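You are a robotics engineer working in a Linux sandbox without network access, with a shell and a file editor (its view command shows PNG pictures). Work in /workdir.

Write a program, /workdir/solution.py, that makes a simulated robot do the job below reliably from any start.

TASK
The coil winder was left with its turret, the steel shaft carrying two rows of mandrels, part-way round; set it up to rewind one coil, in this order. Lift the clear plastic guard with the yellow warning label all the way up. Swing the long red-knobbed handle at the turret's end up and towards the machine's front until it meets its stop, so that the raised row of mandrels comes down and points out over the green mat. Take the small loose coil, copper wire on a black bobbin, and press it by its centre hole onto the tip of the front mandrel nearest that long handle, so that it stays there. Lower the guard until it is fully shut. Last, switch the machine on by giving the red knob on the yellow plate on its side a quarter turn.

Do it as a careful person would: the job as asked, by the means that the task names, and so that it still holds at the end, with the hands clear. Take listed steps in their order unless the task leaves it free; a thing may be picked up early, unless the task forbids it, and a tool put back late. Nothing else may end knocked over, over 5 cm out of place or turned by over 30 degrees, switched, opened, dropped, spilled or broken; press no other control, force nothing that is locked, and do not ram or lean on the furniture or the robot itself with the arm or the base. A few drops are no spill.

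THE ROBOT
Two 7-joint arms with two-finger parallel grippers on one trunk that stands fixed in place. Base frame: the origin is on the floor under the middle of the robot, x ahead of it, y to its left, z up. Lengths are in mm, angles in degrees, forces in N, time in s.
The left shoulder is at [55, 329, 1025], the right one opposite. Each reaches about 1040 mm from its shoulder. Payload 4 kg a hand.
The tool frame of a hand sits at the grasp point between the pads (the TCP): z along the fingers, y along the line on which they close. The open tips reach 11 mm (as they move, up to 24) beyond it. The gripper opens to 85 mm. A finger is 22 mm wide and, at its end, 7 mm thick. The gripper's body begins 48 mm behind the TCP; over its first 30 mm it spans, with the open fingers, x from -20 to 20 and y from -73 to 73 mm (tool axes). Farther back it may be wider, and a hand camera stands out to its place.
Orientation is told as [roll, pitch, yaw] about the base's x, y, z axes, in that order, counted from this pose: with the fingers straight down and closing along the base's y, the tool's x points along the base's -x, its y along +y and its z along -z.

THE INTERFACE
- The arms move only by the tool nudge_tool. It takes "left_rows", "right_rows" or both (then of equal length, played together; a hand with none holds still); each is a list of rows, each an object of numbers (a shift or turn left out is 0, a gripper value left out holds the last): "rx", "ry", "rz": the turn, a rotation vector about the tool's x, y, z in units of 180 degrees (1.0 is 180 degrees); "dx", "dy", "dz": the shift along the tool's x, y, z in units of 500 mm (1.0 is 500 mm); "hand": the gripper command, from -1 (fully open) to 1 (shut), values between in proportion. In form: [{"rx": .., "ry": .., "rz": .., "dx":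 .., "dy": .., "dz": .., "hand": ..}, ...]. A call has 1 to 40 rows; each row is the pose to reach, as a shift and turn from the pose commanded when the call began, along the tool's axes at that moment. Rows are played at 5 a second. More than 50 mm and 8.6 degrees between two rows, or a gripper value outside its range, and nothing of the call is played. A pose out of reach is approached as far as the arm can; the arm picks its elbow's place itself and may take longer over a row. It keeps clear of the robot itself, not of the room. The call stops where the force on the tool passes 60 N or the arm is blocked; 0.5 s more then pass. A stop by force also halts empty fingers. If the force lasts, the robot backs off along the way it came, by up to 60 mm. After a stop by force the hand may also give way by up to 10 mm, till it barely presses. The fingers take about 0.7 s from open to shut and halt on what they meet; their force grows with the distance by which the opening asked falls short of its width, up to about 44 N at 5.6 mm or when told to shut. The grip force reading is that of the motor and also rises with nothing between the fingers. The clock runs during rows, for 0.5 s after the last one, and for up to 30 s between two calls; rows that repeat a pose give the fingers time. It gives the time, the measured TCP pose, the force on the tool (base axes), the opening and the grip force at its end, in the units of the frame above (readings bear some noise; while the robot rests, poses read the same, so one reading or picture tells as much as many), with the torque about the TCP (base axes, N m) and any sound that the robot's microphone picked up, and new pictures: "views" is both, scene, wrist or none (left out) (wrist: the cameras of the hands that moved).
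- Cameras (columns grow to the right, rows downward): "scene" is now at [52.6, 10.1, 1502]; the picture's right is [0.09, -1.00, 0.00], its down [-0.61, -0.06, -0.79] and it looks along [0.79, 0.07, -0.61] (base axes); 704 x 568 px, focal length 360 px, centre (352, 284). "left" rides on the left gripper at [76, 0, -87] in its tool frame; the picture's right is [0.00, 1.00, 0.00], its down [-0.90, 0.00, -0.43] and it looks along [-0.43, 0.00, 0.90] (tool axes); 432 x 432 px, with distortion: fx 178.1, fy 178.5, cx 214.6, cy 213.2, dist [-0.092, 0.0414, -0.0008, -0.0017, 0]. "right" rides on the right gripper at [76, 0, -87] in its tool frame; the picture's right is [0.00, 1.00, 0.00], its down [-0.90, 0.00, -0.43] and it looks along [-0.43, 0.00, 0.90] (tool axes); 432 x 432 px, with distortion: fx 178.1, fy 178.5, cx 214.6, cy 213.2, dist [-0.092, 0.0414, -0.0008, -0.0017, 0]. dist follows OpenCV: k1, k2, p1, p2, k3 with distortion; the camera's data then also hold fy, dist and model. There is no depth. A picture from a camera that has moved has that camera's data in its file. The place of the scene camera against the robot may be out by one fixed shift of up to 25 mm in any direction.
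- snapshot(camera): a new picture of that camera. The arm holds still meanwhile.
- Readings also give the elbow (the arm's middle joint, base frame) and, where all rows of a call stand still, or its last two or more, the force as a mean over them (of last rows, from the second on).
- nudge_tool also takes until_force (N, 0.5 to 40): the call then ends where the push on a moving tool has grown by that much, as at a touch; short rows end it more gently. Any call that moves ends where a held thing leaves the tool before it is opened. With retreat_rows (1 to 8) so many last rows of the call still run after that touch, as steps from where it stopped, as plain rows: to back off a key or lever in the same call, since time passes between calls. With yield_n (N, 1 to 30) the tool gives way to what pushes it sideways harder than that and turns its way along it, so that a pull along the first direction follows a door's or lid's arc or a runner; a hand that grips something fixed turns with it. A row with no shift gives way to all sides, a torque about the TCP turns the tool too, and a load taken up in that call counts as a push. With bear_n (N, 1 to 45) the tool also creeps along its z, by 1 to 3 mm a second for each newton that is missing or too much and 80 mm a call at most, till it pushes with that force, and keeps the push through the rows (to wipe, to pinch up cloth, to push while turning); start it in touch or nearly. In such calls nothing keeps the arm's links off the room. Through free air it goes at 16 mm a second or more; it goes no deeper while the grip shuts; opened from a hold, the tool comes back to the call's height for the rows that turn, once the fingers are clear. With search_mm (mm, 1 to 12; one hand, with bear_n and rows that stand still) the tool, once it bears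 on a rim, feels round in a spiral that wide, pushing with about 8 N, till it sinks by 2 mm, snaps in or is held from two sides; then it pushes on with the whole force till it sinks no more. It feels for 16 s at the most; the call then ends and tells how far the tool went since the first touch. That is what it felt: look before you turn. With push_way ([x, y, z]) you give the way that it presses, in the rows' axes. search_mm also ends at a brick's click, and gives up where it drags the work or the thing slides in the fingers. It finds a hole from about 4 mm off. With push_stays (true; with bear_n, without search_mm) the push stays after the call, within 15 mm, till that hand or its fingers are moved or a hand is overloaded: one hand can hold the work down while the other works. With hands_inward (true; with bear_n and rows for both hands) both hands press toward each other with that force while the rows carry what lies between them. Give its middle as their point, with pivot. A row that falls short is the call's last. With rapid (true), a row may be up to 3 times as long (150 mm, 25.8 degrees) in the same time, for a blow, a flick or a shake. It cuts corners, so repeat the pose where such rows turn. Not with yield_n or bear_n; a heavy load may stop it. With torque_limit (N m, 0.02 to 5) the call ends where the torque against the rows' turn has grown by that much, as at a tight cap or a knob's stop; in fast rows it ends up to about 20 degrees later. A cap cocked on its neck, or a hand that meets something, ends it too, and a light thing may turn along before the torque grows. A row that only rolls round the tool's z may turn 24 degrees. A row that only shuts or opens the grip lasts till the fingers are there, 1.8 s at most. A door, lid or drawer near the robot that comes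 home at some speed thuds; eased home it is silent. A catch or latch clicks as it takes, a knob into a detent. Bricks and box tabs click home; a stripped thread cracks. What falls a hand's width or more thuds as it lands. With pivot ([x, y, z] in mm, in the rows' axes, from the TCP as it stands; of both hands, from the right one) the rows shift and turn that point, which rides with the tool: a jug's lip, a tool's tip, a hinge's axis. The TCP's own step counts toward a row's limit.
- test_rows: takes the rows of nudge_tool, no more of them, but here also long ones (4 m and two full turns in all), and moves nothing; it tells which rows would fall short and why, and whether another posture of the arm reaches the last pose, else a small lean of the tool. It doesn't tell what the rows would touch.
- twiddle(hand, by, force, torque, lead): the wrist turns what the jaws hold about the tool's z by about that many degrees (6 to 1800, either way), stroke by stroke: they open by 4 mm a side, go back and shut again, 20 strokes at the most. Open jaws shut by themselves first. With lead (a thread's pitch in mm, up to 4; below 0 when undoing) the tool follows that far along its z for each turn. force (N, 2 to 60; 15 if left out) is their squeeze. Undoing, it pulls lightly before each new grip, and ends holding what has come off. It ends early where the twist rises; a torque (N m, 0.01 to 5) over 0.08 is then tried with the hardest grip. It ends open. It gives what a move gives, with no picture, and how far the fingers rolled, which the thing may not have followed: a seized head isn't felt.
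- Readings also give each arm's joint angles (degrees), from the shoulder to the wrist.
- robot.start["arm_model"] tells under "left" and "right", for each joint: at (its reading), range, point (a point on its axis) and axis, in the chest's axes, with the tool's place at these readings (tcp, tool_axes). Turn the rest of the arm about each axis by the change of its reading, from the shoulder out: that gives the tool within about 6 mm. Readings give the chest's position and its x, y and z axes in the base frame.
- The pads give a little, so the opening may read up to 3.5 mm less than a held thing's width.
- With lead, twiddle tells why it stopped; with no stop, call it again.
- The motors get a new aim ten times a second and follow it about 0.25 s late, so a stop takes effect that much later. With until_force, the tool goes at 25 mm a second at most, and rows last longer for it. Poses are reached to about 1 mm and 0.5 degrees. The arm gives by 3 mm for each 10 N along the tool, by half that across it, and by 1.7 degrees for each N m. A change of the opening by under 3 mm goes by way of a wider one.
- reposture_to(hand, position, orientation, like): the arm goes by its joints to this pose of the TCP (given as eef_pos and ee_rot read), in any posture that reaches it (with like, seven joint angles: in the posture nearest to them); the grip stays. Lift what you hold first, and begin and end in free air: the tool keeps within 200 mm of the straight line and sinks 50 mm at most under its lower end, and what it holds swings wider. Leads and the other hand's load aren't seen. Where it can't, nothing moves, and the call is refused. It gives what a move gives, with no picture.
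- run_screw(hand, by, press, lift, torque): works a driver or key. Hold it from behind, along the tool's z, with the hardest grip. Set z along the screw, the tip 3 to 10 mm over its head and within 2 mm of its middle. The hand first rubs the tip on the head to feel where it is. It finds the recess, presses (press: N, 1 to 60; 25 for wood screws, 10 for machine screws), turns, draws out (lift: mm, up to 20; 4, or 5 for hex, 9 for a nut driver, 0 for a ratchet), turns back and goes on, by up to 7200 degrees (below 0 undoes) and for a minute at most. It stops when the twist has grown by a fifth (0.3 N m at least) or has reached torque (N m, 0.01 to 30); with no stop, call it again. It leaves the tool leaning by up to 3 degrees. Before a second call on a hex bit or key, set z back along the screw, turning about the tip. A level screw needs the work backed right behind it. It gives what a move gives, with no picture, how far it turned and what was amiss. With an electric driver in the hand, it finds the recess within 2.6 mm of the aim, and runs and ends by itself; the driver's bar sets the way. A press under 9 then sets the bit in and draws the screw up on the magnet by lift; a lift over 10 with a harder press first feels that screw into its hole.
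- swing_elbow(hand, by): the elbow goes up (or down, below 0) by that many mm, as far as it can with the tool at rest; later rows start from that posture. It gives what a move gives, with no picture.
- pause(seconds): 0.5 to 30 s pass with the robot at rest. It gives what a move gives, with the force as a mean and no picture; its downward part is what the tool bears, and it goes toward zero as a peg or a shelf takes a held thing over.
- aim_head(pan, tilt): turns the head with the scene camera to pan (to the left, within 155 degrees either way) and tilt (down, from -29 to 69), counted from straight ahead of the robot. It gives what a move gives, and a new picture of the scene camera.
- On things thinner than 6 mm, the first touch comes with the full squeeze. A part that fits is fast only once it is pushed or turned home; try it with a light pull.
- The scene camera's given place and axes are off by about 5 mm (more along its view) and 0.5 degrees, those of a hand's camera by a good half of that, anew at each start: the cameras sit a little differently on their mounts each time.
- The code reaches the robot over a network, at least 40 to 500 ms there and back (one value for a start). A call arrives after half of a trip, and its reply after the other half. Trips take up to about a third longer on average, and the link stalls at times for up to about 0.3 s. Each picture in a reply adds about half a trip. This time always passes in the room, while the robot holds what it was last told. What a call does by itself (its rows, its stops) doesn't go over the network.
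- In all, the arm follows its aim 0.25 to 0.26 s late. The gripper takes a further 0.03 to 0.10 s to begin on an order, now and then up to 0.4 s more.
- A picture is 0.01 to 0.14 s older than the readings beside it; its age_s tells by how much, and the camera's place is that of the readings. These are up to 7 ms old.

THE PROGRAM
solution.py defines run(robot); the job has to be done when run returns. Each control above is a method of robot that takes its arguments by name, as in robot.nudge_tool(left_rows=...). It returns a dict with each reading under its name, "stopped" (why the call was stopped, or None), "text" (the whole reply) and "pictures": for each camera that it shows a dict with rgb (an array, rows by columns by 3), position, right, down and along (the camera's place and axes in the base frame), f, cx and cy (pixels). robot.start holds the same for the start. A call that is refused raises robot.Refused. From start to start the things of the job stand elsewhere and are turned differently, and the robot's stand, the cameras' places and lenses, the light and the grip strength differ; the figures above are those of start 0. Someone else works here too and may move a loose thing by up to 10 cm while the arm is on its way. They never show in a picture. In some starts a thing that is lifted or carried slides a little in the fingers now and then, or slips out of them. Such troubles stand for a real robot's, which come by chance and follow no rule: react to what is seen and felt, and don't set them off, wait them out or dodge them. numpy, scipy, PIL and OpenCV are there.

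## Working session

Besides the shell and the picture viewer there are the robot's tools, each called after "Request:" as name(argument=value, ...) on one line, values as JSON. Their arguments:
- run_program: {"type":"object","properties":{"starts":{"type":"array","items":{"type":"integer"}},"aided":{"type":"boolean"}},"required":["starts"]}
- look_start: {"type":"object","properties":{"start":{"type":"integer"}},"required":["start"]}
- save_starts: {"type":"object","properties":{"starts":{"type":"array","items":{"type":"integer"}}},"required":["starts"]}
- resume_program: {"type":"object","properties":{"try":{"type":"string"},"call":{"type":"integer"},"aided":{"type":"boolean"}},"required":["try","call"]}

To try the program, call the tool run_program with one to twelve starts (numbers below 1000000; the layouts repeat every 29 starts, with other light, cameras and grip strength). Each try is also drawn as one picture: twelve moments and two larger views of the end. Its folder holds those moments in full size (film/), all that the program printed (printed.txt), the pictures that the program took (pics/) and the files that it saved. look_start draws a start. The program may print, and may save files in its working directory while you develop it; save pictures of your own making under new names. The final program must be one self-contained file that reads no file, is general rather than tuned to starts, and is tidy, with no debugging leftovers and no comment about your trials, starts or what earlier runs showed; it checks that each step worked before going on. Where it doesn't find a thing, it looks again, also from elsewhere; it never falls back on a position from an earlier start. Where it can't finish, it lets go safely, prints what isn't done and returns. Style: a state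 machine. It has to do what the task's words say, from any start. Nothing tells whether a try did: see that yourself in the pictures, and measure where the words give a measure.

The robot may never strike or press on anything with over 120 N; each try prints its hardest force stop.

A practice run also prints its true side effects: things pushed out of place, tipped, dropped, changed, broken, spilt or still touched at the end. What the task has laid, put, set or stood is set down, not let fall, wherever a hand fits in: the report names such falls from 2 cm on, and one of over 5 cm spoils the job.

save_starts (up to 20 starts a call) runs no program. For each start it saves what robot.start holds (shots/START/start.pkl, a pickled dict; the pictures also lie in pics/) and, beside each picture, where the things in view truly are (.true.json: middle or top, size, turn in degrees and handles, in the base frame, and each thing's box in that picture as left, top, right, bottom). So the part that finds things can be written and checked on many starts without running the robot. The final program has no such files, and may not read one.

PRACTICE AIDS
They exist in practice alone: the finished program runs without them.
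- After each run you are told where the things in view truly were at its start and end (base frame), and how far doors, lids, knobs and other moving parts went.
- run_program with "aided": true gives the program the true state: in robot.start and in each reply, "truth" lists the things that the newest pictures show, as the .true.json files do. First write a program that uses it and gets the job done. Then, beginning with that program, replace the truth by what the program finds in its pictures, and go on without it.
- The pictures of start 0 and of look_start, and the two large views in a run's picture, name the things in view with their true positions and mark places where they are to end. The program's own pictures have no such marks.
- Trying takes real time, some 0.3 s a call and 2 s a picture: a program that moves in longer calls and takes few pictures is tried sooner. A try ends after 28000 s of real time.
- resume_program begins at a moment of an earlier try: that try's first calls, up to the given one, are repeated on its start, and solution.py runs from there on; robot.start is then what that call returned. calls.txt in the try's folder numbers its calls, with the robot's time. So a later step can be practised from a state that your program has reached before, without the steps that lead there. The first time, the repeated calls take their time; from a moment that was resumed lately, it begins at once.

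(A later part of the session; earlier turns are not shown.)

View /workdir/v/a.png

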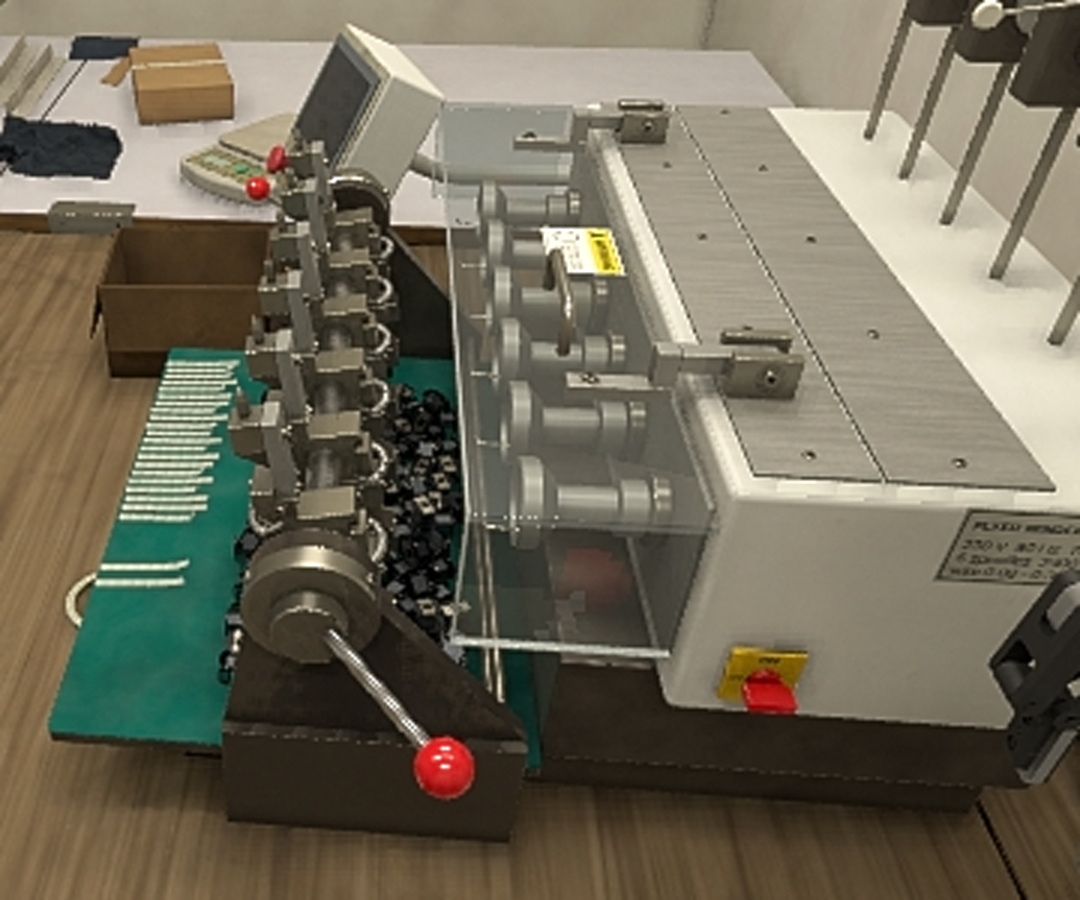

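View /workdir/v/b.png

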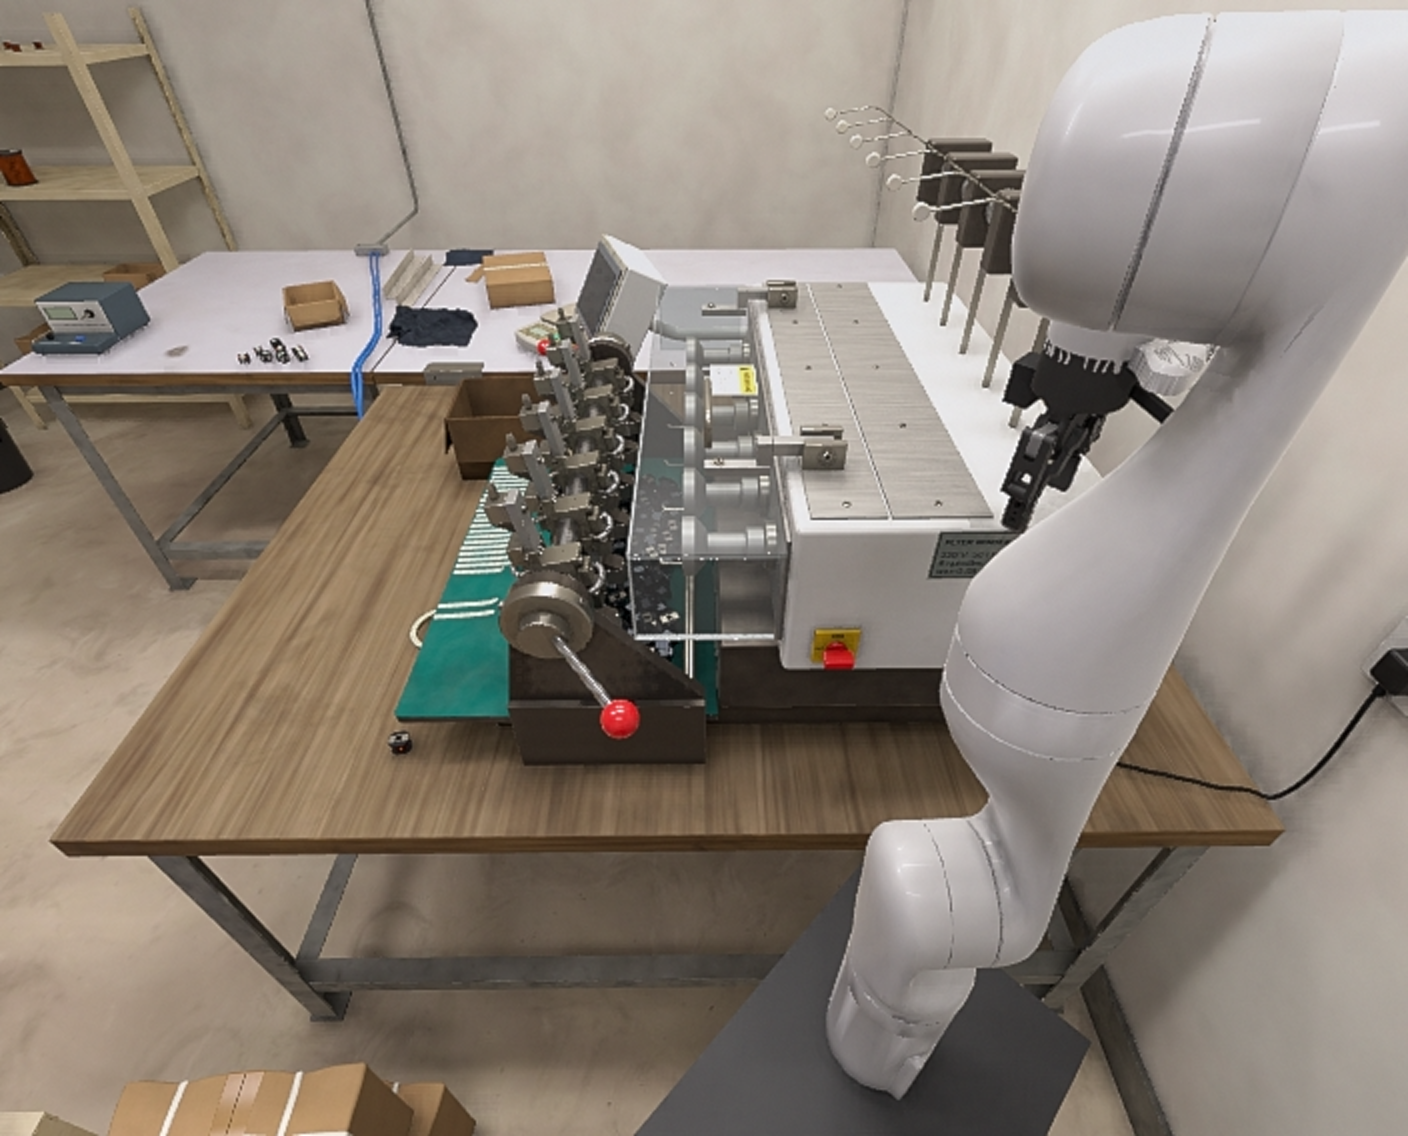

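```bash
cd /workdir; python3 - <<'E'
import pickle
for s in range(40):
    d=pickle.load(open(f'shots/{s}/start.pkl','rb'))
    print(s,d['left_eef_pos'],d['left_ee_rot'],d['right_eef_pos'],d['right_ee_rot'],d['right_joint angles'],d['pictures']['left']['f'],d['pictures']['left']['rgb'].shape,d['pictures']['scene']['rgb'].shape, d['pictures']['scene']['position'])
E
```

```text
0 [373.7, 335.5, 1129.3] [0.0, -0.1, 0.0] [373.9, -335.4, 1129.1] [0.0, 0.0, 0.0] [104.3, -27.7, 70.1, 92.9, 26.1, 96.5, 146.7] 178.1 (432, 432, 3) (568, 704, 3) [  52.6   10.1 1502. ]
1 [373.9, 335.3, 1129.4] [0.0, -0.1, 0.0] [373.9, -335.5, 1129.3] [0.0, 0.0, 0.0] [104.3, -27.7, 70.1, 92.9, 26.1, 96.5, 146.7] 178.1 (432, 432, 3) (568, 704, 3) [  57.    -5.7 1511.5]
2 [373.7, 335.5, 1129.3] [0.0, -0.1, 0.0] [373.9, -335.6, 1129.1] [0.0, 0.0, 0.0] [104.3, -27.7, 70.1, 92.9, 26.1, 96.5, 146.7] 178.1 (432, 432, 3) (568, 704, 3) [  50.2    3.5 1496.7]
3 [373.6, 335.5, 1129.4] [0.0, 0.0, 0.0] [373.8, -335.6, 1129.2] [0.0, -0.1, 0.0] [104.3, -27.7, 70.1, 92.9, 26.1, 96.5, 146.7] 178.1 (432, 432, 3) (568, 704, 3) [5.0400e+01 4.0000e-01 1.4968e+03]
4 [373.4, 335.3, 1128.9] [0.0, 0.0, 0.0] [373.5, -335.6, 1129.3] [0.0, 0.0, 0.0] [104.6, -28.0, 69.9, 92.9, 26.4, 96.7, 146.2] 178.1 (432, 432, 3) (568, 704, 3) [ 5.2000e+01 -6.0000e-01  1.4999e+03]
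5 [373.8, 335.1, 1129.4] [0.0, -0.1, 0.0] [373.6, -335.2, 1129.4] [0.0, 0.0, 0.0] [-70.3, 25.2, -101.7, 89.8, 24.8, 95.1, 149.8] 178.1 (432, 432, 3) (568, 704, 3) [  48.4   14.7 1495.2]
6 [373.6, 335.4, 1129.6] [0.0, -0.1, 0.0] [373.8, -335.5, 1129.1] [0.0, -0.1, 0.0] [104.3, -27.7, 70.1, 92.9, 26.1, 96.5, 146.7] 178.1 (432, 432, 3) (568, 704, 3) [ 4.4500e+01 -5.0000e-01  1.4872e+03]
7 [373.9, 335.5, 1129.5] [0.0, 0.0, 0.0] [373.4, -335.6, 1129.5] [0.0, 0.0, 0.0] [-70.3, 25.2, -101.7, 89.8, 24.8, 95.1, 149.8] 178.1 (432, 432, 3) (568, 704, 3) [  51.    19.6 1501.4]
8 [373.8, 335.2, 1129.5] [0.0, -0.1, 0.0] [373.7, -335.4, 1129.1] [0.0, 0.0, 0.0] [104.6, -28.0, 69.9, 92.9, 26.4, 96.7, 146.2] 178.1 (432, 432, 3) (568, 704, 3) [  53.9  -10.3 1504.9]
9 [373.6, 335.3, 1129.7] [0.0, -0.1, 0.0] [373.5, -335.5, 1129.2] [0.1, 0.0, 0.0] [-107.8, -17.9, -80.0, 89.9, -17.7, 93.2, -152.7] 178.1 (432, 432, 3) (568, 704, 3) [  55.     3.6 1506.3]
10 [373.4, 335.4, 1129.6] [0.0, 0.0, 0.0] [174.0, -658.3, 1129.3] [0.0, 0.0, 0.0] [-42.8, 4.2, 31.1, 87.3, -2.2, 89.0, -106.0] 178.1 (432, 432, 3) (568, 704, 3) [  18.8  -75.1 1496.1]
11 [373.6, 335.2, 1129.4] [0.0, -0.1, 0.0] [374.1, -335.6, 1129.2] [0.0, 0.0, 0.0] [104.3, -27.7, 70.1, 92.9, 26.1, 96.5, 146.7] 178.1 (432, 432, 3) (568, 704, 3) [  58.     4.7 1514.3]
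12 [374.0, 335.2, 1129.4] [0.0, -0.1, 0.0] [373.5, -335.3, 1129.5] [0.0, 0.0, 0.0] [-70.3, 25.2, -101.7, 89.8, 24.8, 95.1, 149.8] 178.1 (432, 432, 3) (568, 704, 3) [  45.5   10.3 1489.5]
13 [373.7, 335.3, 1129.6] [0.0, -0.1, 0.0] [163.8, -655.4, 1129.4] [-0.1, 0.0, 0.0] [-94.6, 4.7, -24.4, 86.7, 2.0, 88.9, -109.7] 178.1 (432, 432, 3) (568, 704, 3) [  15.6  -75.8 1493.1]
14 [373.8, 335.4, 1129.6] [0.0, 0.0, 0.0] [373.3, -335.5, 1129.5] [0.0, 0.0, 0.0] [-70.3, 25.2, -101.7, 89.8, 24.8, 95.1, 149.8] 178.1 (432, 432, 3) (568, 704, 3) [  54.4   -7.8 1505.4]
15 [373.8, 335.2, 1129.3] [0.0, -0.1, 0.0] [373.6, -335.3, 1129.4] [0.0, 0.0, 0.0] [-70.3, 25.2, -101.7, 89.8, 24.8, 95.1, 149.8] 178.1 (432, 432, 3) (568, 704, 3) [  45.4   19.8 1491.6]
16 [373.7, 335.3, 1129.6] [0.0, -0.1, 0.0] [373.6, -335.5, 1129.0] [0.0, 0.0, 0.0] [-70.3, 25.2, -101.7, 89.8, 24.8, 95.1, 149.8] 178.1 (432, 432, 3) (568, 704, 3) [ 4.6700e+01 -1.0000e-01  1.4904e+03]
17 [373.7, 335.6, 1129.3] [0.0, 0.0, 0.0] [373.4, -335.3, 1129.3] [0.0, 0.0, 0.0] [-70.3, 25.2, -101.7, 89.8, 24.8, 95.1, 149.8] 178.1 (432, 432, 3) (568, 704, 3) [  52.7   -4.4 1501.5]
18 [373.9, 335.3, 1129.6] [0.0, -0.1, 0.0] [373.6, -335.2, 1129.3] [0.0, 0.0, 0.0] [-70.3, 25.2, -101.7, 89.8, 24.8, 95.1, 149.8] 178.1 (432, 432, 3) (568, 704, 3) [  53.8    8.3 1504.4]
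19 [373.6, 335.4, 1129.4] [0.0, 0.0, 0.0] [374.0, -335.5, 1129.1] [0.0, 0.0, 0.0] [104.3, -27.7, 70.1, 92.9, 26.1, 96.5, 146.7] 178.1 (432, 432, 3) (568, 704, 3) [  49.6    9.6 1496.1]
20 [373.9, 335.2, 1129.6] [0.0, -0.1, 0.0] [373.6, -335.5, 1129.4] [0.0, 0.0, 0.0] [-70.3, 25.2, -101.7, 89.8, 24.8, 95.1, 149.8] 178.1 (432, 432, 3) (568, 704, 3) [  57.1    7.2 1511.9]
21 [373.8, 335.2, 1129.3] [0.0, -0.1, 0.0] [374.0, -335.6, 1129.1] [0.0, 0.0, 0.0] [104.3, -27.7, 70.1, 92.9, 26.1, 96.5, 146.7] 178.1 (432, 432, 3) (568, 704, 3) [  46.7    8.4 1491.2]
22 [373.3, 335.4, 1129.2] [0.0, 0.0, 0.0] [374.0, -335.5, 1129.0] [0.0, -0.1, 0.0] [104.3, -27.7, 70.1, 92.9, 26.1, 96.5, 146.7] 178.1 (432, 432, 3) (568, 704, 3) [  54.2    3.2 1504.6]
23 [373.7, 335.5, 1129.4] [0.0, -0.1, 0.0] [373.9, -335.5, 1129.3] [0.0, -0.1, 0.0] [104.3, -27.7, 70.1, 92.9, 26.1, 96.5, 146.7] 178.1 (432, 432, 3) (568, 704, 3) [  53.9   24.3 1510. ]
24 [373.8, 335.3, 1129.5] [0.0, 0.0, 0.0] [373.4, -335.5, 1129.1] [0.0, 0.0, 0.0] [-70.3, 25.2, -101.7, 89.8, 24.8, 95.1, 149.8] 178.1 (432, 432, 3) (568, 704, 3) [  47.8   22.4 1496.4]
25 [373.6, 335.2, 1129.4] [0.0, -0.1, 0.0] [373.4, -335.4, 1129.4] [0.0, 0.0, 0.0] [-70.3, 25.2, -101.7, 89.8, 24.8, 95.1, 149.8] 178.1 (432, 432, 3) (568, 704, 3) [  53.7    6.9 1503.7]
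26 [373.8, 335.1, 1129.3] [0.0, -0.1, 0.0] [373.5, -335.4, 1129.3] [0.0, 0.0, 0.0] [-70.3, 25.2, -101.7, 89.8, 24.8, 95.1, 149.8] 178.1 (432, 432, 3) (568, 704, 3) [  53.7    7.8 1504. ]
27 [373.9, 335.1, 1129.4] [0.0, -0.1, 0.0] [373.5, -335.3, 1129.2] [0.0, 0.0, 0.0] [104.6, -28.0, 69.9, 92.9, 26.4, 96.7, 146.2] 178.1 (432, 432, 3) (568, 704, 3) [  50.1  -15.5 1498.4]
28 [373.2, 335.4, 1129.4] [0.0, 0.0, 0.0] [373.6, -335.4, 1129.2] [0.0, 0.0, 0.0] [104.6, -28.0, 69.9, 92.9, 26.4, 96.7, 146.2] 178.1 (432, 432, 3) (568, 704, 3) [  54.7    1.8 1505.4]
29 [373.4, 335.5, 1129.4] [0.0, 0.0, 0.0] [373.4, -335.4, 1129.1] [0.0, 0.0, 0.0] [104.6, -28.0, 69.9, 92.9, 26.4, 96.7, 146.2] 178.1 (432, 432, 3) (568, 704, 3) [  47.4    4.1 1491.8]
30 [373.6, 335.3, 1129.4] [0.0, -0.1, 0.0] [373.8, -335.5, 1129.2] [0.0, 0.0, 0.0] [104.3, -27.7, 70.1, 92.9, 26.1, 96.5, 146.7] 178.1 (432, 432, 3) (568, 704, 3) [  49.8  -11.  1496.7]
31 [373.7, 335.4, 1129.4] [0.0, -0.1, 0.0] [374.0, -335.5, 1129.1] [0.0, 0.0, 0.0] [104.3, -27.7, 70.1, 92.9, 26.1, 96.5, 146.7] 178.1 (432, 432, 3) (568, 704, 3) [ 5.1300e+01 -1.1000e+00  1.4985e+03]
32 [373.7, 335.1, 1129.5] [0.0, -0.1, 0.0] [373.6, -335.4, 1129.4] [0.0, 0.0, 0.0] [-70.3, 25.2, -101.7, 89.8, 24.8, 95.1, 149.8] 178.1 (432, 432, 3) (568, 704, 3) [  47.5   14.7 1493.5]
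33 [373.9, 335.2, 1129.4] [0.0, -0.1, 0.0] [373.5, -335.4, 1129.2] [0.0, 0.0, 0.0] [104.6, -28.0, 69.9, 92.9, 26.4, 96.7, 146.2] 178.1 (432, 432, 3) (568, 704, 3) [  49.3   -2.4 1495. ]
34 [373.8, 335.4, 1129.4] [0.0, -0.1, 0.0] [373.4, -335.2, 1129.2] [0.0, 0.0, 0.0] [-70.3, 25.2, -101.7, 89.8, 24.8, 95.1, 149.8] 178.1 (432, 432, 3) (568, 704, 3) [  46.1   15.6 1491.5]
35 [373.4, 335.4, 1129.1] [0.0, 0.0, 0.0] [373.7, -335.4, 1129.2] [0.0, 0.0, 0.0] [104.6, -28.0, 69.9, 92.9, 26.4, 96.7, 146.2] 178.1 (432, 432, 3) (568, 704, 3) [ 5.0600e+01 -2.0000e-01  1.4972e+03]
36 [373.5, 335.4, 1129.4] [0.0, 0.0, 0.0] [373.5, -335.4, 1129.2] [0.0, 0.0, 0.0] [104.6, -28.0, 69.9, 92.9, 26.4, 96.7, 146.2] 178.1 (432, 432, 3) (568, 704, 3) [  44.2   10.2 1487.5]
37 [373.8, 335.4, 1129.5] [-0.1, -0.1, 0.1] [373.5, -335.3, 1129.3] [0.0, 0.0, 0.0] [80.7, -7.4, 74.2, 92.9, 7.1, 89.1, 173.2] 178.1 (432, 432, 3) (568, 704, 3) [  46.9    2.1 1491. ]
38 [373.9, 335.1, 1129.8] [0.0, -0.1, 0.0] [373.4, -335.2, 1129.2] [0.0, 0.0, 0.0] [80.7, -7.4, 74.2, 92.9, 7.1, 89.1, 173.2] 178.1 (432, 432, 3) (568, 704, 3) [ 5.6100e+01 -1.1000e+00  1.5091e+03]
39 [373.6, 335.2, 1129.3] [0.0, -0.1, 0.0] [163.8, -655.3, 1129.4] [0.0, 0.0, 0.0] [-98.4, 5.1, -28.6, 86.6, 2.4, 89.0, -110.2] 178.1 (432, 432, 3) (568, 704, 3) [  25.   -62.  1489.5]
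```

View /workdir/v/c.png

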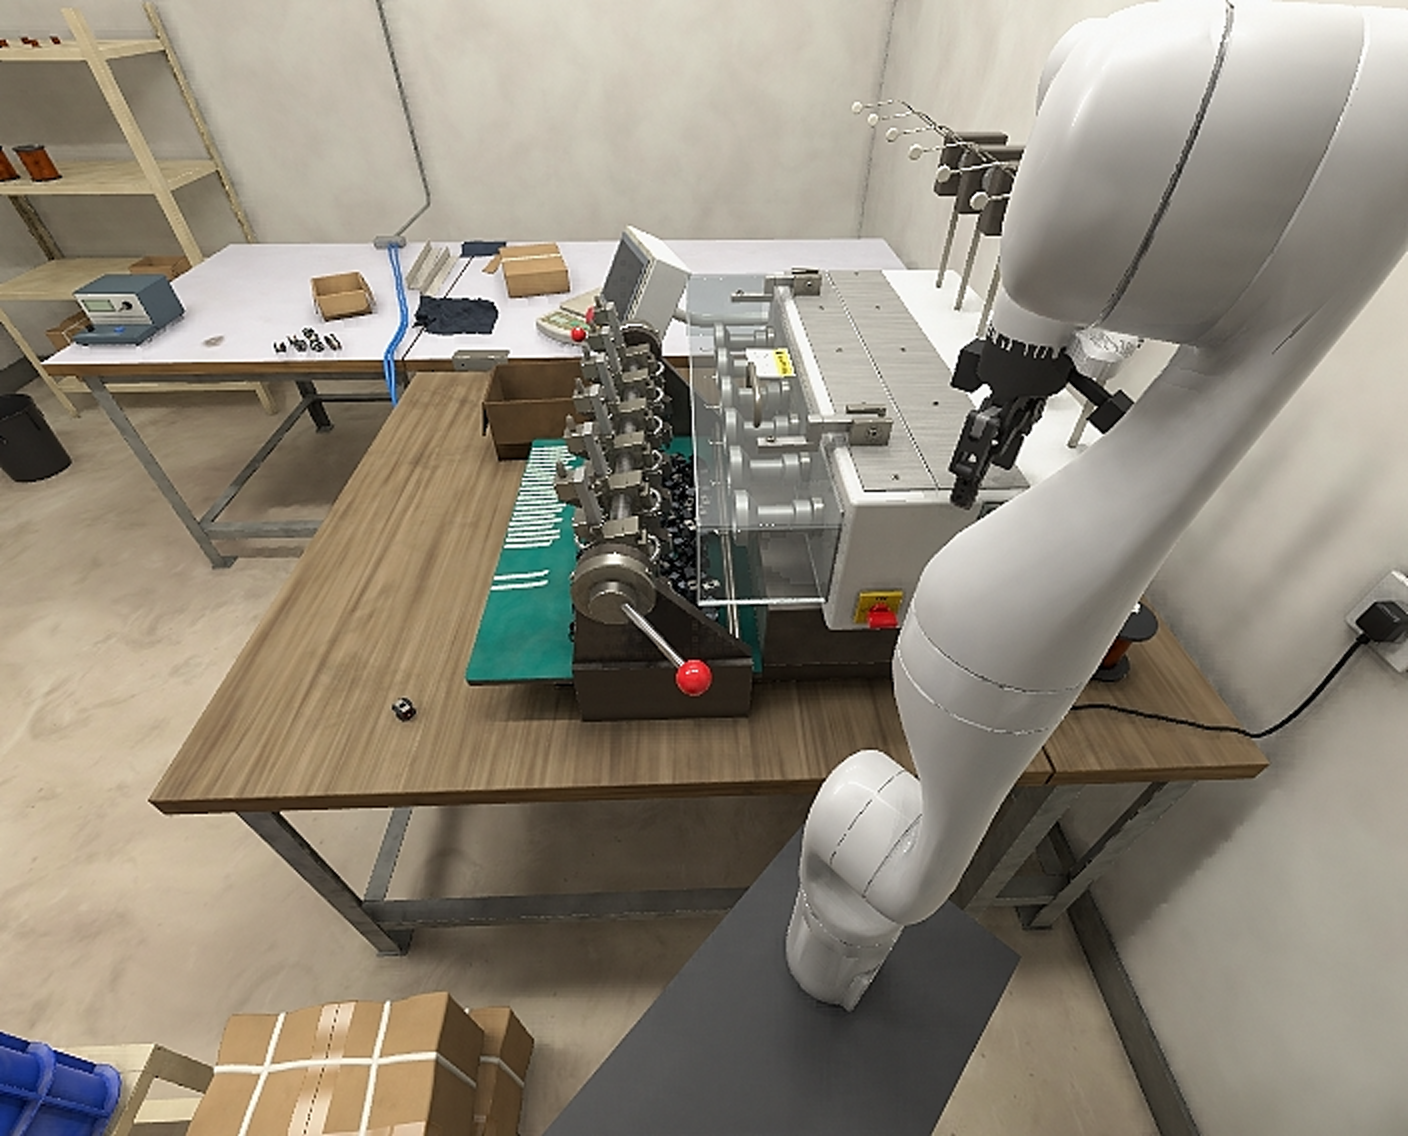

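```bash
cd /workdir; mkdir -p dev; cat > dev/base.py <<'E'
import numpy as np, cv2, pickle
from scipy.spatial.transform import Rotation as Rot
DOWN=np.diag([-1.,1.,-1.])
def unit(v):
    v=np.asarray(v,float); return v/np.linalg.norm(v)
def rot(axis,deg): return Rot.from_rotvec(unit(axis)*np.radians(deg)).as_matrix()
def frame(z,x):
    z=unit(z); x=np.asarray(x,float); x=unit(x-z*(x@z)); return np.column_stack([x,np.cross(z,x),z])
X,Y,Z=np.eye(3)
class Rig:
    def __init__(s,robot):
        s.r=robot; s.last=robot.start; s.n=0
    def pose(s,h):
        return np.array(s.last[h+'_eef_pos']), Rot.from_euler('xyz',s.last[h+'_ee_rot'],degrees=True).as_matrix()@DOWN
    def call(s,name,**k):
        s.last=getattr(s.r,name)(**k); return s.last
    def show(s,h,tag=''):
        l=s.last
        print(tag,'t',l['time'],'p',l[h+'_eef_pos'],'r',l[h+'_ee_rot'],'F',l[h+'_force'],'T',l[h+'_wrist_torque'],'w',l[h+'_width'],l[h+'_gripper_force'],'q',l[h+'_joint angles'],'el',l[h+'_elbow'],'stop',l['stopped'])
    def rows(s,h,poses,grip=None):
        p0,R0=s.pose(h); out=[]
        for p,R in poses:
            d=R0.T@(p-p0)/500; r=Rot.from_matrix(R0.T@R).as_rotvec()/np.pi
            row=dict(zip(('dx','dy','dz','rx','ry','rz'),map(float,[*d,*r])))
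            if grip is not None: row['hand']=float(np.clip(1-2*grip/85,-1,1))
            out.append(row)
        return out
    def path(s,h,way,step=40,turn=7.5):
        p0,R0=s.pose(h); out=[]
        for p,R in way:
            p=np.asarray(p,float); R=R0 if R is None else R
            rv=Rot.from_matrix(R0.T@R).as_rotvec()
            n=max(1,int(np.ceil(max(np.linalg.norm(p-p0)/step,np.degrees(np.linalg.norm(rv))/turn))))
            out+=[(p0+(p-p0)*i/n,R0@Rot.from_rotvec(rv*i/n).as_matrix()) for i in range(1,n+1)]
            p0,R0=p,R
        return out
    def go(s,h,way,grip=None,step=40,turn=7.5,**k):
        P=s.path(h,way,step,turn)
        while P:
            r=s.call('nudge_tool',**{h+'_rows':s.rows(h,P[:40],grip)},**k); P=P[40:]
            if r['stopped']: break
        return r
    def grip(s,h,w,n=1):
        return s.call('nudge_tool',**{h+'_rows':[{'hand':float(np.clip(1-2*w/85,-1,1))}]*n})
    def snap(s,cam,tag):
        r=s.r.snapshot(camera=cam); p=r['pictures'][cam]
        d=dict(p); d['truth']=r.get('truth')
        if cam!='scene': d['tool']=s.pose(cam); d['width']=s.last[cam+'_width']
        pickle.dump(d,open(f'p_{tag}.pkl','wb')); cv2.imwrite(f'p_{tag}.png',p['rgb'][...,::-1]); return p
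def truth_frame(robot):
    T={t['name']:t for t in robot.start['truth']} if isinstance(robot.start['truth'],list) else None
    g=T['turret handle']; a=unit(g['axis'])
    M=np.column_stack([a,np.cross(Z,a),Z]); o=np.array(g['pivot'])*[1,1,0]
    return o,M,T
def cam_pose(eye,target,xdir):
    "tool pose with the camera at eye looking at target; xdir ~ tool x"
    a=unit(np.asarray(target,float)-eye); C=frame(a,xdir)
    R=C@rot(Y,25.6)
    return np.asarray(eye,float)-R@[76,0,-87],R
E
cat > dev/e1.py <<'E'
def run(robot):
    print(type(robot.start['truth']), robot.start['truth'])
    g=Rig(robot); o,M,T=truth_frame(robot)
    W=lambda *p:o+M@np.array(p,float)
    c=np.array(T['loosely wound reject coil']['centre'])
    r=g.go('left',[(c+[0,0,200],DOWN)]); g.show('left'); print(r['text']); g.snap('left','coil200')
    g.go('left',[(c+[0,0,60],DOWN)]); g.show('left'); g.snap('left','coil60')
    g.go('left',[(c+[35,0,25],DOWN)]); g.show('left'); g.snap('left','coil25')
    g.go('left',[(c+[0,0,5],DOWN)]); g.show('left'); g.snap('left','coil5')
    g.go('left',[(c+[0,0,30],DOWN)])
    R=rot(Y,-45)@DOWN
    g.go('left',[(c+[-10,0,30],R)]); g.show('left'); g.snap('left','coil45')
    g.go('left',[(c+[-10,0,250],DOWN)])
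    R=frame([0.3,-1,-0.6],[0,0,1])
    R=frame([0.5,-0.5,-0.7],[-1,0,0])
    g.go('left',[(W(-280,250,1150),DOWN),(W(-260,100,1130),R)]); g.show('left'); g.snap('left','mand')
    g.go('left',[(W(-236,65,1105),R)]); g.show('left'); g.snap('left','mand2')
    g.go('left',[(W(-300,250,1150),DOWN)])
    R=frame([1,0,-1],[-1,0,0])
    g.go('right',[(W(-450,-250,1200),R),(W(-200,-174,1200),R)]); g.show('right'); g.snap('right','guard')
    g.go('right',[(W(-130,-150,1170),R)]); g.show('right'); g.snap('right','guard2')
    g.go('right',[(W(-200,-174,1200),R),(W(-450,-250,1200),R)])
    R=frame([1,0,-0.3],[-1,0,0.1])
    R=frame([1,0,-0.5],[0,0,-1])
    g.go('right',[(W(-400,-309,980),R)]); g.show('right'); g.snap('right','switch')
    r=robot.aim_head(pan=0,tilt=35); print(r['text'])
    print(robot.test_rows(right_rows=[{'dz':1.5}]))
E
cat dev/base.py dev/e1.py > solution.py
```

```text
(no output)
```

Request:
run_program(starts=[0], aided=true)

```text
start 0: the program ran to its end; ended at 42 s after 26 calls; force stops 0; side effects: none; picture: runs/004_start0/film.png
truly, at the start (base frame, mm): clear winder guard middle [920.0, -141.0, 1077.0], turned to -0.0 degrees (shut 0.0, open 100.0); turret handle middle [908.0, 32.0, 972.0], turned to 80.0 degrees (shut 0.0, open 180.0); loosely wound reject coil middle [624.0, 438.0, 719.0], turned 118.0 degrees; sixth side A mandrel top [674.0, 85.0, 1083.0], turned -180.0 degrees; main switch middle [562.0, -275.0, 945.0], turned to 0.0 degrees (shut 0.0, open 90.0); sixth winding flyer middle [674.0, -144.0, 1007.0], turned to 0.0 degrees (shut 0.0, open 360.0)
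truly, at the end (base frame, mm): clear winder guard middle [920.0, -141.0, 1077.0], turned to -0.0 degrees (shut 0.0, open 100.0); turret handle middle [908.0, 32.0, 972.0], turned to 80.0 degrees (shut 0.0, open 180.0); loosely wound reject coil middle [624.0, 438.0, 719.0], turned 118.0 degrees; sixth side A mandrel top [674.0, 85.0, 1083.0], turned -180.0 degrees; main switch middle [562.0, -275.0, 945.0], turned to 0.0 degrees (shut 0.0, open 90.0); sixth winding flyer middle [674.0, -144.0, 1007.0], turned to 0.0 degrees (shut 0.0, open 360.0); fifth winding flyer middle [774.0, -144.0, 1007.0], turned to 0.0 degrees (shut 0.0, open 360.0); empty bobbin middle [690.0, -80.0, 832.0], turned -1.0 degrees; empty bobbin middle [688.0, -84.0, 812.0], turned 6.0 degrees; empty bobbin middle [719.0, -87.0, 812.0], turned -40.0 degrees; empty bobbin middle [727.0, -60.0, 831.0], turned 13.0 degrees; empty bobbin middle [751.0, -87.0, 809.0], turned -65.0 degrees; empty bobbin middle [720.0, -24.0, 829.0], turned 15.0 degrees; empty bobbin middle [723.0, -39.0, 812.0], turned 109.0 degrees; empty bobbin middle [670.0, 103.0, 812.0], turned -86.0 degrees; tape strip middle [775.0, 243.0, 800.0], turned -175.0 degrees
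truly, parts that move: clear winder guard turns from 0 (shut) to 100 (open) degrees: -0 at the start, -0 to -0 on the way, -0 at the end; turret handle turns from 0 (shut) to 180 (open) degrees: 80 at the start, 80 to 80 on the way, 80 at the end; main switch turns from 0 (shut) to 90 (open) degrees: 0 at the start, 0 to 0 on the way, 0 at the end; sixth winding flyer turns from 0 (shut) to 360 (open) degrees: 0 at the start, 0 to 0 on the way, 0 at the end; tape strip length turns from 0 (shut) to 110 (open) degrees: -0.1 at the start, -0.1 to -0.1 on the way, -0.1 at the end; tape strip length turns from 0 (shut) to 110 (open) degrees: 0.1 at the start, 0.1 to 0.1 on the way, 0.1 at the end; tape strip length turns from 0 (shut) to 110 (open) degrees: 0 at the start, 0 to 0 on the way, 0 at the end; tape strip length turns from 0 (shut) to 110 (open) degrees: 0.1 at the start, 0.1 to 0.1 on the way, 0.1 at the end
7.0], 'handles': [[800.0, -140.0, 1124.0]], 'moves': 'turns', 'axis': [1.0, 0.0, 0.0], 'pivot': [900.0, -260.0, 1122.0], 'now': -0.0, 'shut_open': [0.0, 100.0]}, {'name': 'turret handle', 'centre': [908.0, 32.0, 972.0], 'handles': [[459.0, -55.0, 975.0]], 'moves': 'turns', 'axis': [1.0, 0.0, 0.0], 'pivot': [900.0, 34.0, 972.0], 'now': 80.0, 'shut_open': [0.0, 180.0]}, {'name': 'loosely wound reject coil', 'centre': [624.0, 438.0, 719.0], 'size': [26.0, 24.0, 19.0], 'yaw': 118.0, 'tilt': 0, 'foot_top_z': [710.0, 729.0]}, {'name': 'sixth side A mandrel', 'top': [674.0, 85.0, 1083.0], 'size': [8.0, 19.0], 'yaw': -180.0}, {'name': 'main switch', 'centre': [562.0, -275.0, 945.0], 'handles': [[555.0, -275.0, 945.0]], 'moves': 'turns', 'axis': [1.0, 0.0, 0.0], 'pivot': [573.0, -275.0, 945.0], 'now': 0.0, 'shut_open': [0.0, 90.0]}, {'name': 'sixth winding flyer', 'centre':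 [674.0, -144.0, 1007.0], 'moves': 'turns', 'axis': [0.0, -1.0, 0.0], 'pivot': [674.0, -110.0, 1007.0], 'now': 0.0, 'shut_open': [0.0, 360.0]}, {'name': 'fifth winding flyer', 'centre': [774.0, -144.0, 1007.0], 'moves': 'turns', 'axis': [0.0, -1.0, 0.0], 'pivot': [774.0, -110.0, 1007.0], 'now': 0.0, 'shut_open': [0.0, 360.0]}, {'name': 'empty bobbin', 'centre': [690.0, -80.0, 832.0], 'size': [26.0, 24.0, 19.0], 'yaw': -1.0, 'tilt': 94, 'foot_top_z': [813.0, 850.0]}, {'name': 'empty bobbin', 'centre': [688.0, -84.0, 812.0], 'size': [26.0, 24.0, 19.0], 'yaw': 6.0, 'tilt': 90, 'foot_top_z': [800.0, 824.0]}, {'name': 'empty bobbin', 'centre': [719.0, -87.0, 812.0], 'size': [26.0, 24.0, 19.0], 'yaw': -40.0, 'tilt': 90, 'foot_top_z': [800.0, 824.0]}, {'name': 'empty bobbin', 'centre': [727.0, -60.0, 831.0], 'size': [26.0, 24.0, 19.0], 'yaw': 13.0, 'tilt': 15, 'foot_top_z': [819.0, 844.0]}, {'name': 'empty bobbin', 'centre': [751.0, -87.0, 809.0], 'size': [26.0, 24.0, 19.0], 'yaw': -65.0, 'tilt': 0, 'foot_top_z': [800.0, 819.0]}, {'name': 'empty bobbin', 'centre': [720.0, -24.0, 829.0], 'size': [26.0, 24.0, 19.0], 'yaw': 15.0, 'tilt': 51, 'foot_top_z': [810.0, 849.0]}, {'name': 'empty bobbin', 'centre': [723.0, -39.0, 812.0], 'size': [26.0, 24.0, 19.0], 'yaw': 109.0, 'tilt': 90, 'foot_top_z': [800.0, 824.0]}, {'name': 'empty bobbin', 'centre': [670.0, 103.0, 812.0], 'size': [26.0, 24.0, 19.0], 'yaw': -86.0, 'tilt': 90, 'foot_top_z': [800.0, 824.0]}, {'name': 'tape strip', 'centre': [775.0, 243.0, 800.0], 'size': [8.0, 12.0, 0.0], 'yaw': -175.0, 'tilt': 0, 'foot_top_z': [800.0, 800.0]}], 'pictures': {}}
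```

```bash
cd /workdir; ls runs/004_start0 runs/004_start0/*/ | head -80; cut -c1-900 runs/004_start0/printed.txt | tail -n +2; cat runs/004_start0/calls.txt | cut -c1-200 | head
```

```text
runs/004_start0:
calls.txt
film
film.png
p_coil200.pkl
p_coil200.png
p_coil25.pkl
p_coil25.png
p_coil45.pkl
p_coil45.png
p_coil5.pkl
p_coil5.png
p_coil60.pkl
p_coil60.png
p_guard.pkl
p_guard.png
p_guard2.pkl
p_guard2.png
p_mand.pkl
p_mand.png
p_mand2.pkl
p_mand2.png
p_switch.pkl
p_switch.png
pics
printed.txt
solution.py

runs/004_start0/film/:
00_0s.png
01_5s.png
02_5s.png
03_13s.png
04_21s.png
05_21s.png
06_30s.png
07_30s.png
08_36s.png
09_41s.png
10_41s.png
11_42s.png

runs/004_start0/pics/:
000_left.json
000_left.png
000_right.json
000_right.png
000_scene.json
000_scene.png
002_left.json
002_left.png
004_left.json
004_left.png
007_left.json
007_left.png
009_left.json
009_left.png
013_left.json
013_left.png
017_left.json
017_left.png
019_left.json
019_left.png
023_right.json
023_right.png
025_right.json
025_right.png
029_right.json
029_right.png
030_scene.json
030_scene.png
 t 2.6 p [626.8, 438.2, 917.9] r [-0.1, 0.2, 0.0] F [0.5, -0.9, -0.8] T [0.02, -0.01, -0.03] w 85.6 0.1 q [-166.8, -53.7, -118.5, 66.7, -45.5, 83.4, -138.8] el [391.1, 237.5, 1269.5] stop None
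time: 2.6
left_eef_pos: [626.8, 438.2, 917.9]
left_ee_rot: [-0.1, 0.2, 0.0]
left_force: [0.5, -0.9, -0.8]
left_wrist_torque: [0.02, -0.01, -0.03]
left_width: 85.6
left_gripper_force: 0.1
left_joint angles: [-166.8, -53.7, -118.5, 66.7, -45.5, 83.4, -138.8]
left_elbow: [391.1, 237.5, 1269.5]
right_eef_pos: [373.9, -335.4, 1129.0]
right_ee_rot: [0.0, -0.1, 0.0]
right_force: [0.5, 0.3, -0.4]
right_wrist_torque: [0.04, 0.01, -0.04]
right_width: 85.2
right_gripper_force: 0.0
right_joint angles: [104.2, -27.7, 70.1, 92.9, 26.1, 96.4, 146.7]
right_elbow: [118.0, -511.9, 1400.9]
left joints allow a turn about the tool's z of: [320.0, -40.0]
chest position: [-0.2, -0.0, 1024.9]
chest axes: [[1.0, 0.0, 0.0], [0.0, 1.0, 0.0], [0.0, 0.0, 1.0]]
head pan, tilt: [5.3, 37.7]
 t 4.8 p [625.4, 437.6, 782.5] r [0.0, -0.1, 0.0] F [-0.5, -0.5, 0.7] T [-0.03, -0.02, 0.03] w 85.6 0.0 q [-166.7, -62.8, -123.7, 75.9, -52.8, 68.4, -133.1] el [425.5, 228.0, 1211.0] stop None
 t 6.6 p [658.7, 438.9, 741.0] r [0.0, 0.1, 0.0] F [-0.3, -0.3, -0.4] T [-0.03, -0.02, 0.01] w 85.6 0.0 q [-169.2, -69.3, -125.0, 67.6, -55.2, 69.0, -136.5] el [443.7, 241.9, 1166.2] stop None
 t 8.2 p [621.5, 437.8, 725.4] r [0.0, -0.3, -0.1] F [0.5, 0.1, -0.3] T [0.05, 0.0, 0.0] w 85.6 0.1 q [-167.5, -67.1, -126.7, 78.1, -56.5, 62.5, -130.4] el [435.2, 229.9, 1181.7] stop None
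 t 12.6 p [616.3, 438.2, 749.7] r [0.7, -44.6, -0.2] F [0.2, -0.5, 0.5] T [0.02, -0.05, 0.05] w 85.6 0.1 q [-165.1, -65.7, -128.2, 122.6, -137.2, 64.2, -51.6] el [430.8, 216.7, 1195.5] stop None
 t 20.5 p [641.5, 133.3, 1127.4] r [-39.5, -24.0, 18.7] F [0.6, 0.4, -0.4] T [-0.01, -0.01, 0.03] w 85.6 0.0 q [-137.2, -27.0, -118.0, 86.4, -68.7, 66.3, -156.3] el [194.1, 186.1, 1397.2] stop None
 t 22.4 p [665.2, 98.0, 1104.7] r [-39.6, -24.2, 18.7] F [0.1, 0.7, 0.2] T [0.03, -0.02, 0.0] w 85.6 0.1 q [-137.0, -31.3, -120.7, 84.4, -72.0, 63.2, -157.2] el [212.9, 167.8, 1379.1] stop None
 t 29.7 p [698.4, -138.9, 1200.8] r [-0.3, -44.8, 0.2] F [0.1, -0.1, 0.8] T [0.02, 0.0, 0.01] w 85.2 0.0 q [51.6, 23.4, 44.5, 70.4, -6.4, 48.4, 166.4] el [171.4, -200.8, 1408.9] stop None
 t 31.9 p [770.6, -117.7, 1168.0] r [0.5, -45.1, -0.5] F [1.3, 0.0, -0.9] T [0.03, -0.01, 0.02] w 85.2 0.1 q [41.9, 34.1, 39.0, 58.8, -12.1, 48.9, 167.4] el [243.7, -175.2, 1370.4] stop None
 t 39.4 p [489.8, -260.9, 1031.8] r [-0.4, -59.0, 0.7] F [0.2, 0.5, 0.3] T [0.03, -0.02, 0.0] w 85.2 0.1 q [38.4, -1.5, 16.0, 145.2, 135.9, 28.0, 29.3] el [54.7, -338.8, 1443.7] stop None
time: 41.4
left_eef_pos: [600.7, 285.9, 1150.4]
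left_ee_rot: [0.1, 0.0, 0.1]
left_force: [-0.3, -0.2, -0.4]
left_wrist_torque: [-0.01, 0.01, 0.0]
left_width: 85.6
left_gripper_force: 0.0
left_joint angles: [-158.7, -42.3, -115.1, 37.0, -42.0, 114.7, -164.4]
left_elbow: [326.3, 211.3, 1332.7]
right_eef_pos: [489.8, -260.9, 1031.8]
right_ee_rot: [-0.3, -59.0, 0.6]
right_force: [0.2, -0.3, 0.1]
right_wrist_torque: [-0.01, 0.02, -0.02]
right_width: 85.2
right_gripper_force: 0.1
right_joint angles: [38.4, -1.5, 16.0, 145.3, 136.0, 28.1, 29.2]
right_elbow: [54.7, -338.8, 1443.7]
chest position: [-0.2, -0.0, 1024.9]
chest axes: [[1.0, 0.0, 0.0], [0.0, 1.0, 0.0], [0.0, 0.0, 1.0]]
head pan, tilt: [0.0, 35.0]
{'stopped': None, 'text': 'right hand would fall short: row 1 (row 1: joint 4 at its end (1 is at the shoulder); short by 110.0 mm and 0.0 degrees; no clear posture reaches the last pose from here)', 'right hand would fall short': 'row 1 (row 1: joint 4 at its end (1 is at the shoulder); short by 110.0 mm and 0.0 degrees; no clear posture reaches the last pose from here)', 'truth': [{'name': 'clear winder guard', 'centre': [920.0, -141.0, 1077.0], 'handles': [[800.0, -140.0, 1124.0]], 'moves': 'turns', 'axis': [1.0, 0.0, 0.0], 'pivot': [900.0, -260.0, 1122.0], 'now': -0.0, 'shut_open': [0.0, 100.0]}, {'name': 'turret handle', 'centre': [908.0, 32.0, 972.0], 'handles': [[459.0, -55.0, 975.0]], 'moves': 'turns', 'axis': [1.0, 0.0, 0.0], 'pivot': [900.0, 34.0, 972.0], 'now': 80.0, 'shut_open': [0.0, 180.0]}, {'name': 'loosely wound reject coil', 'centre': [624.0, 438.0, 719.0], 'size': [26.
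1 2.6 s nudge_tool
2 3.0 s snapshot
3 4.8 s nudge_tool
4 5.2 s snapshot
5 6.6 s nudge_tool
6 7.0 s snapshot
7 8.2 s nudge_tool
8 8.7 s snapshot
9 9.9 s nudge_tool
10 12.6 s nudge_tool
```

View /workdir/runs/004_start0/film.png

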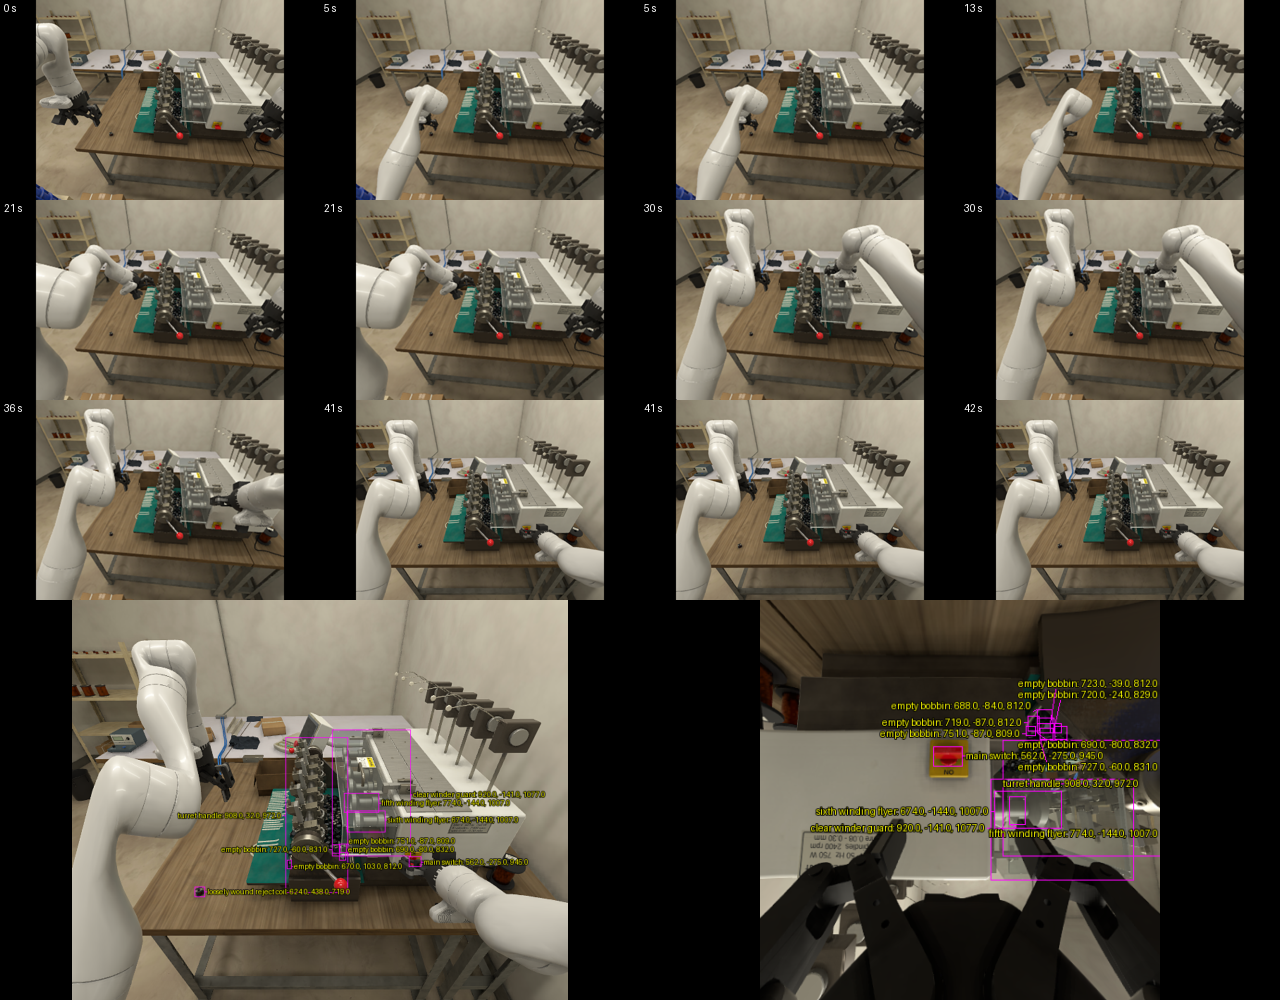

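```bash
cd /workdir; cat > mont.py <<'E'
import sys,cv2,numpy as np
# mont.py out cols scale [x0,y0,x1,y1|-] files...
o,cols,s,box=sys.argv[1],int(sys.argv[2]),float(sys.argv[3]),sys.argv[4]
ims=[]
for f in sys.argv[5:]:
    im=cv2.imread(f)
    if box!='-':
        x0,y0,x1,y1=map(int,box.split(',')); im=im[y0:y1,x0:x1]
    im=cv2.resize(im,None,fx=s,fy=s,interpolation=cv2.INTER_CUBIC if s>=1 else cv2.INTER_AREA)
    cv2.putText(im,'/'.join(f.split('/')[-2:])[-34:],(4,14),0,0.45,(0,255,255),1); ims.append(im)
h=max(i.shape[0] for i in ims); w=max(i.shape[1] for i in ims)
out=np.zeros((h*((len(ims)+cols-1)//cols),w*cols,3),np.uint8)
for k,i in enumerate(ims): out[k//cols*h:k//cols*h+i.shape[0],k%cols*w:k%cols*w+i.shape[1]]=i
cv2.imwrite(o,out)
E
d=runs/004_start0; python3 mont.py v/a.png 2 4 130,130,300,300 $d/p_coil60.png $d/p_coil25.png $d/p_coil5.png $d/p_coil45.png;  python3 mont.py v/b.png 2 1.7 - $d/p_mand.png $d/p_mand2.png $d/p_guard.png $d/p_guard2.png
```

```text
(no output)
```

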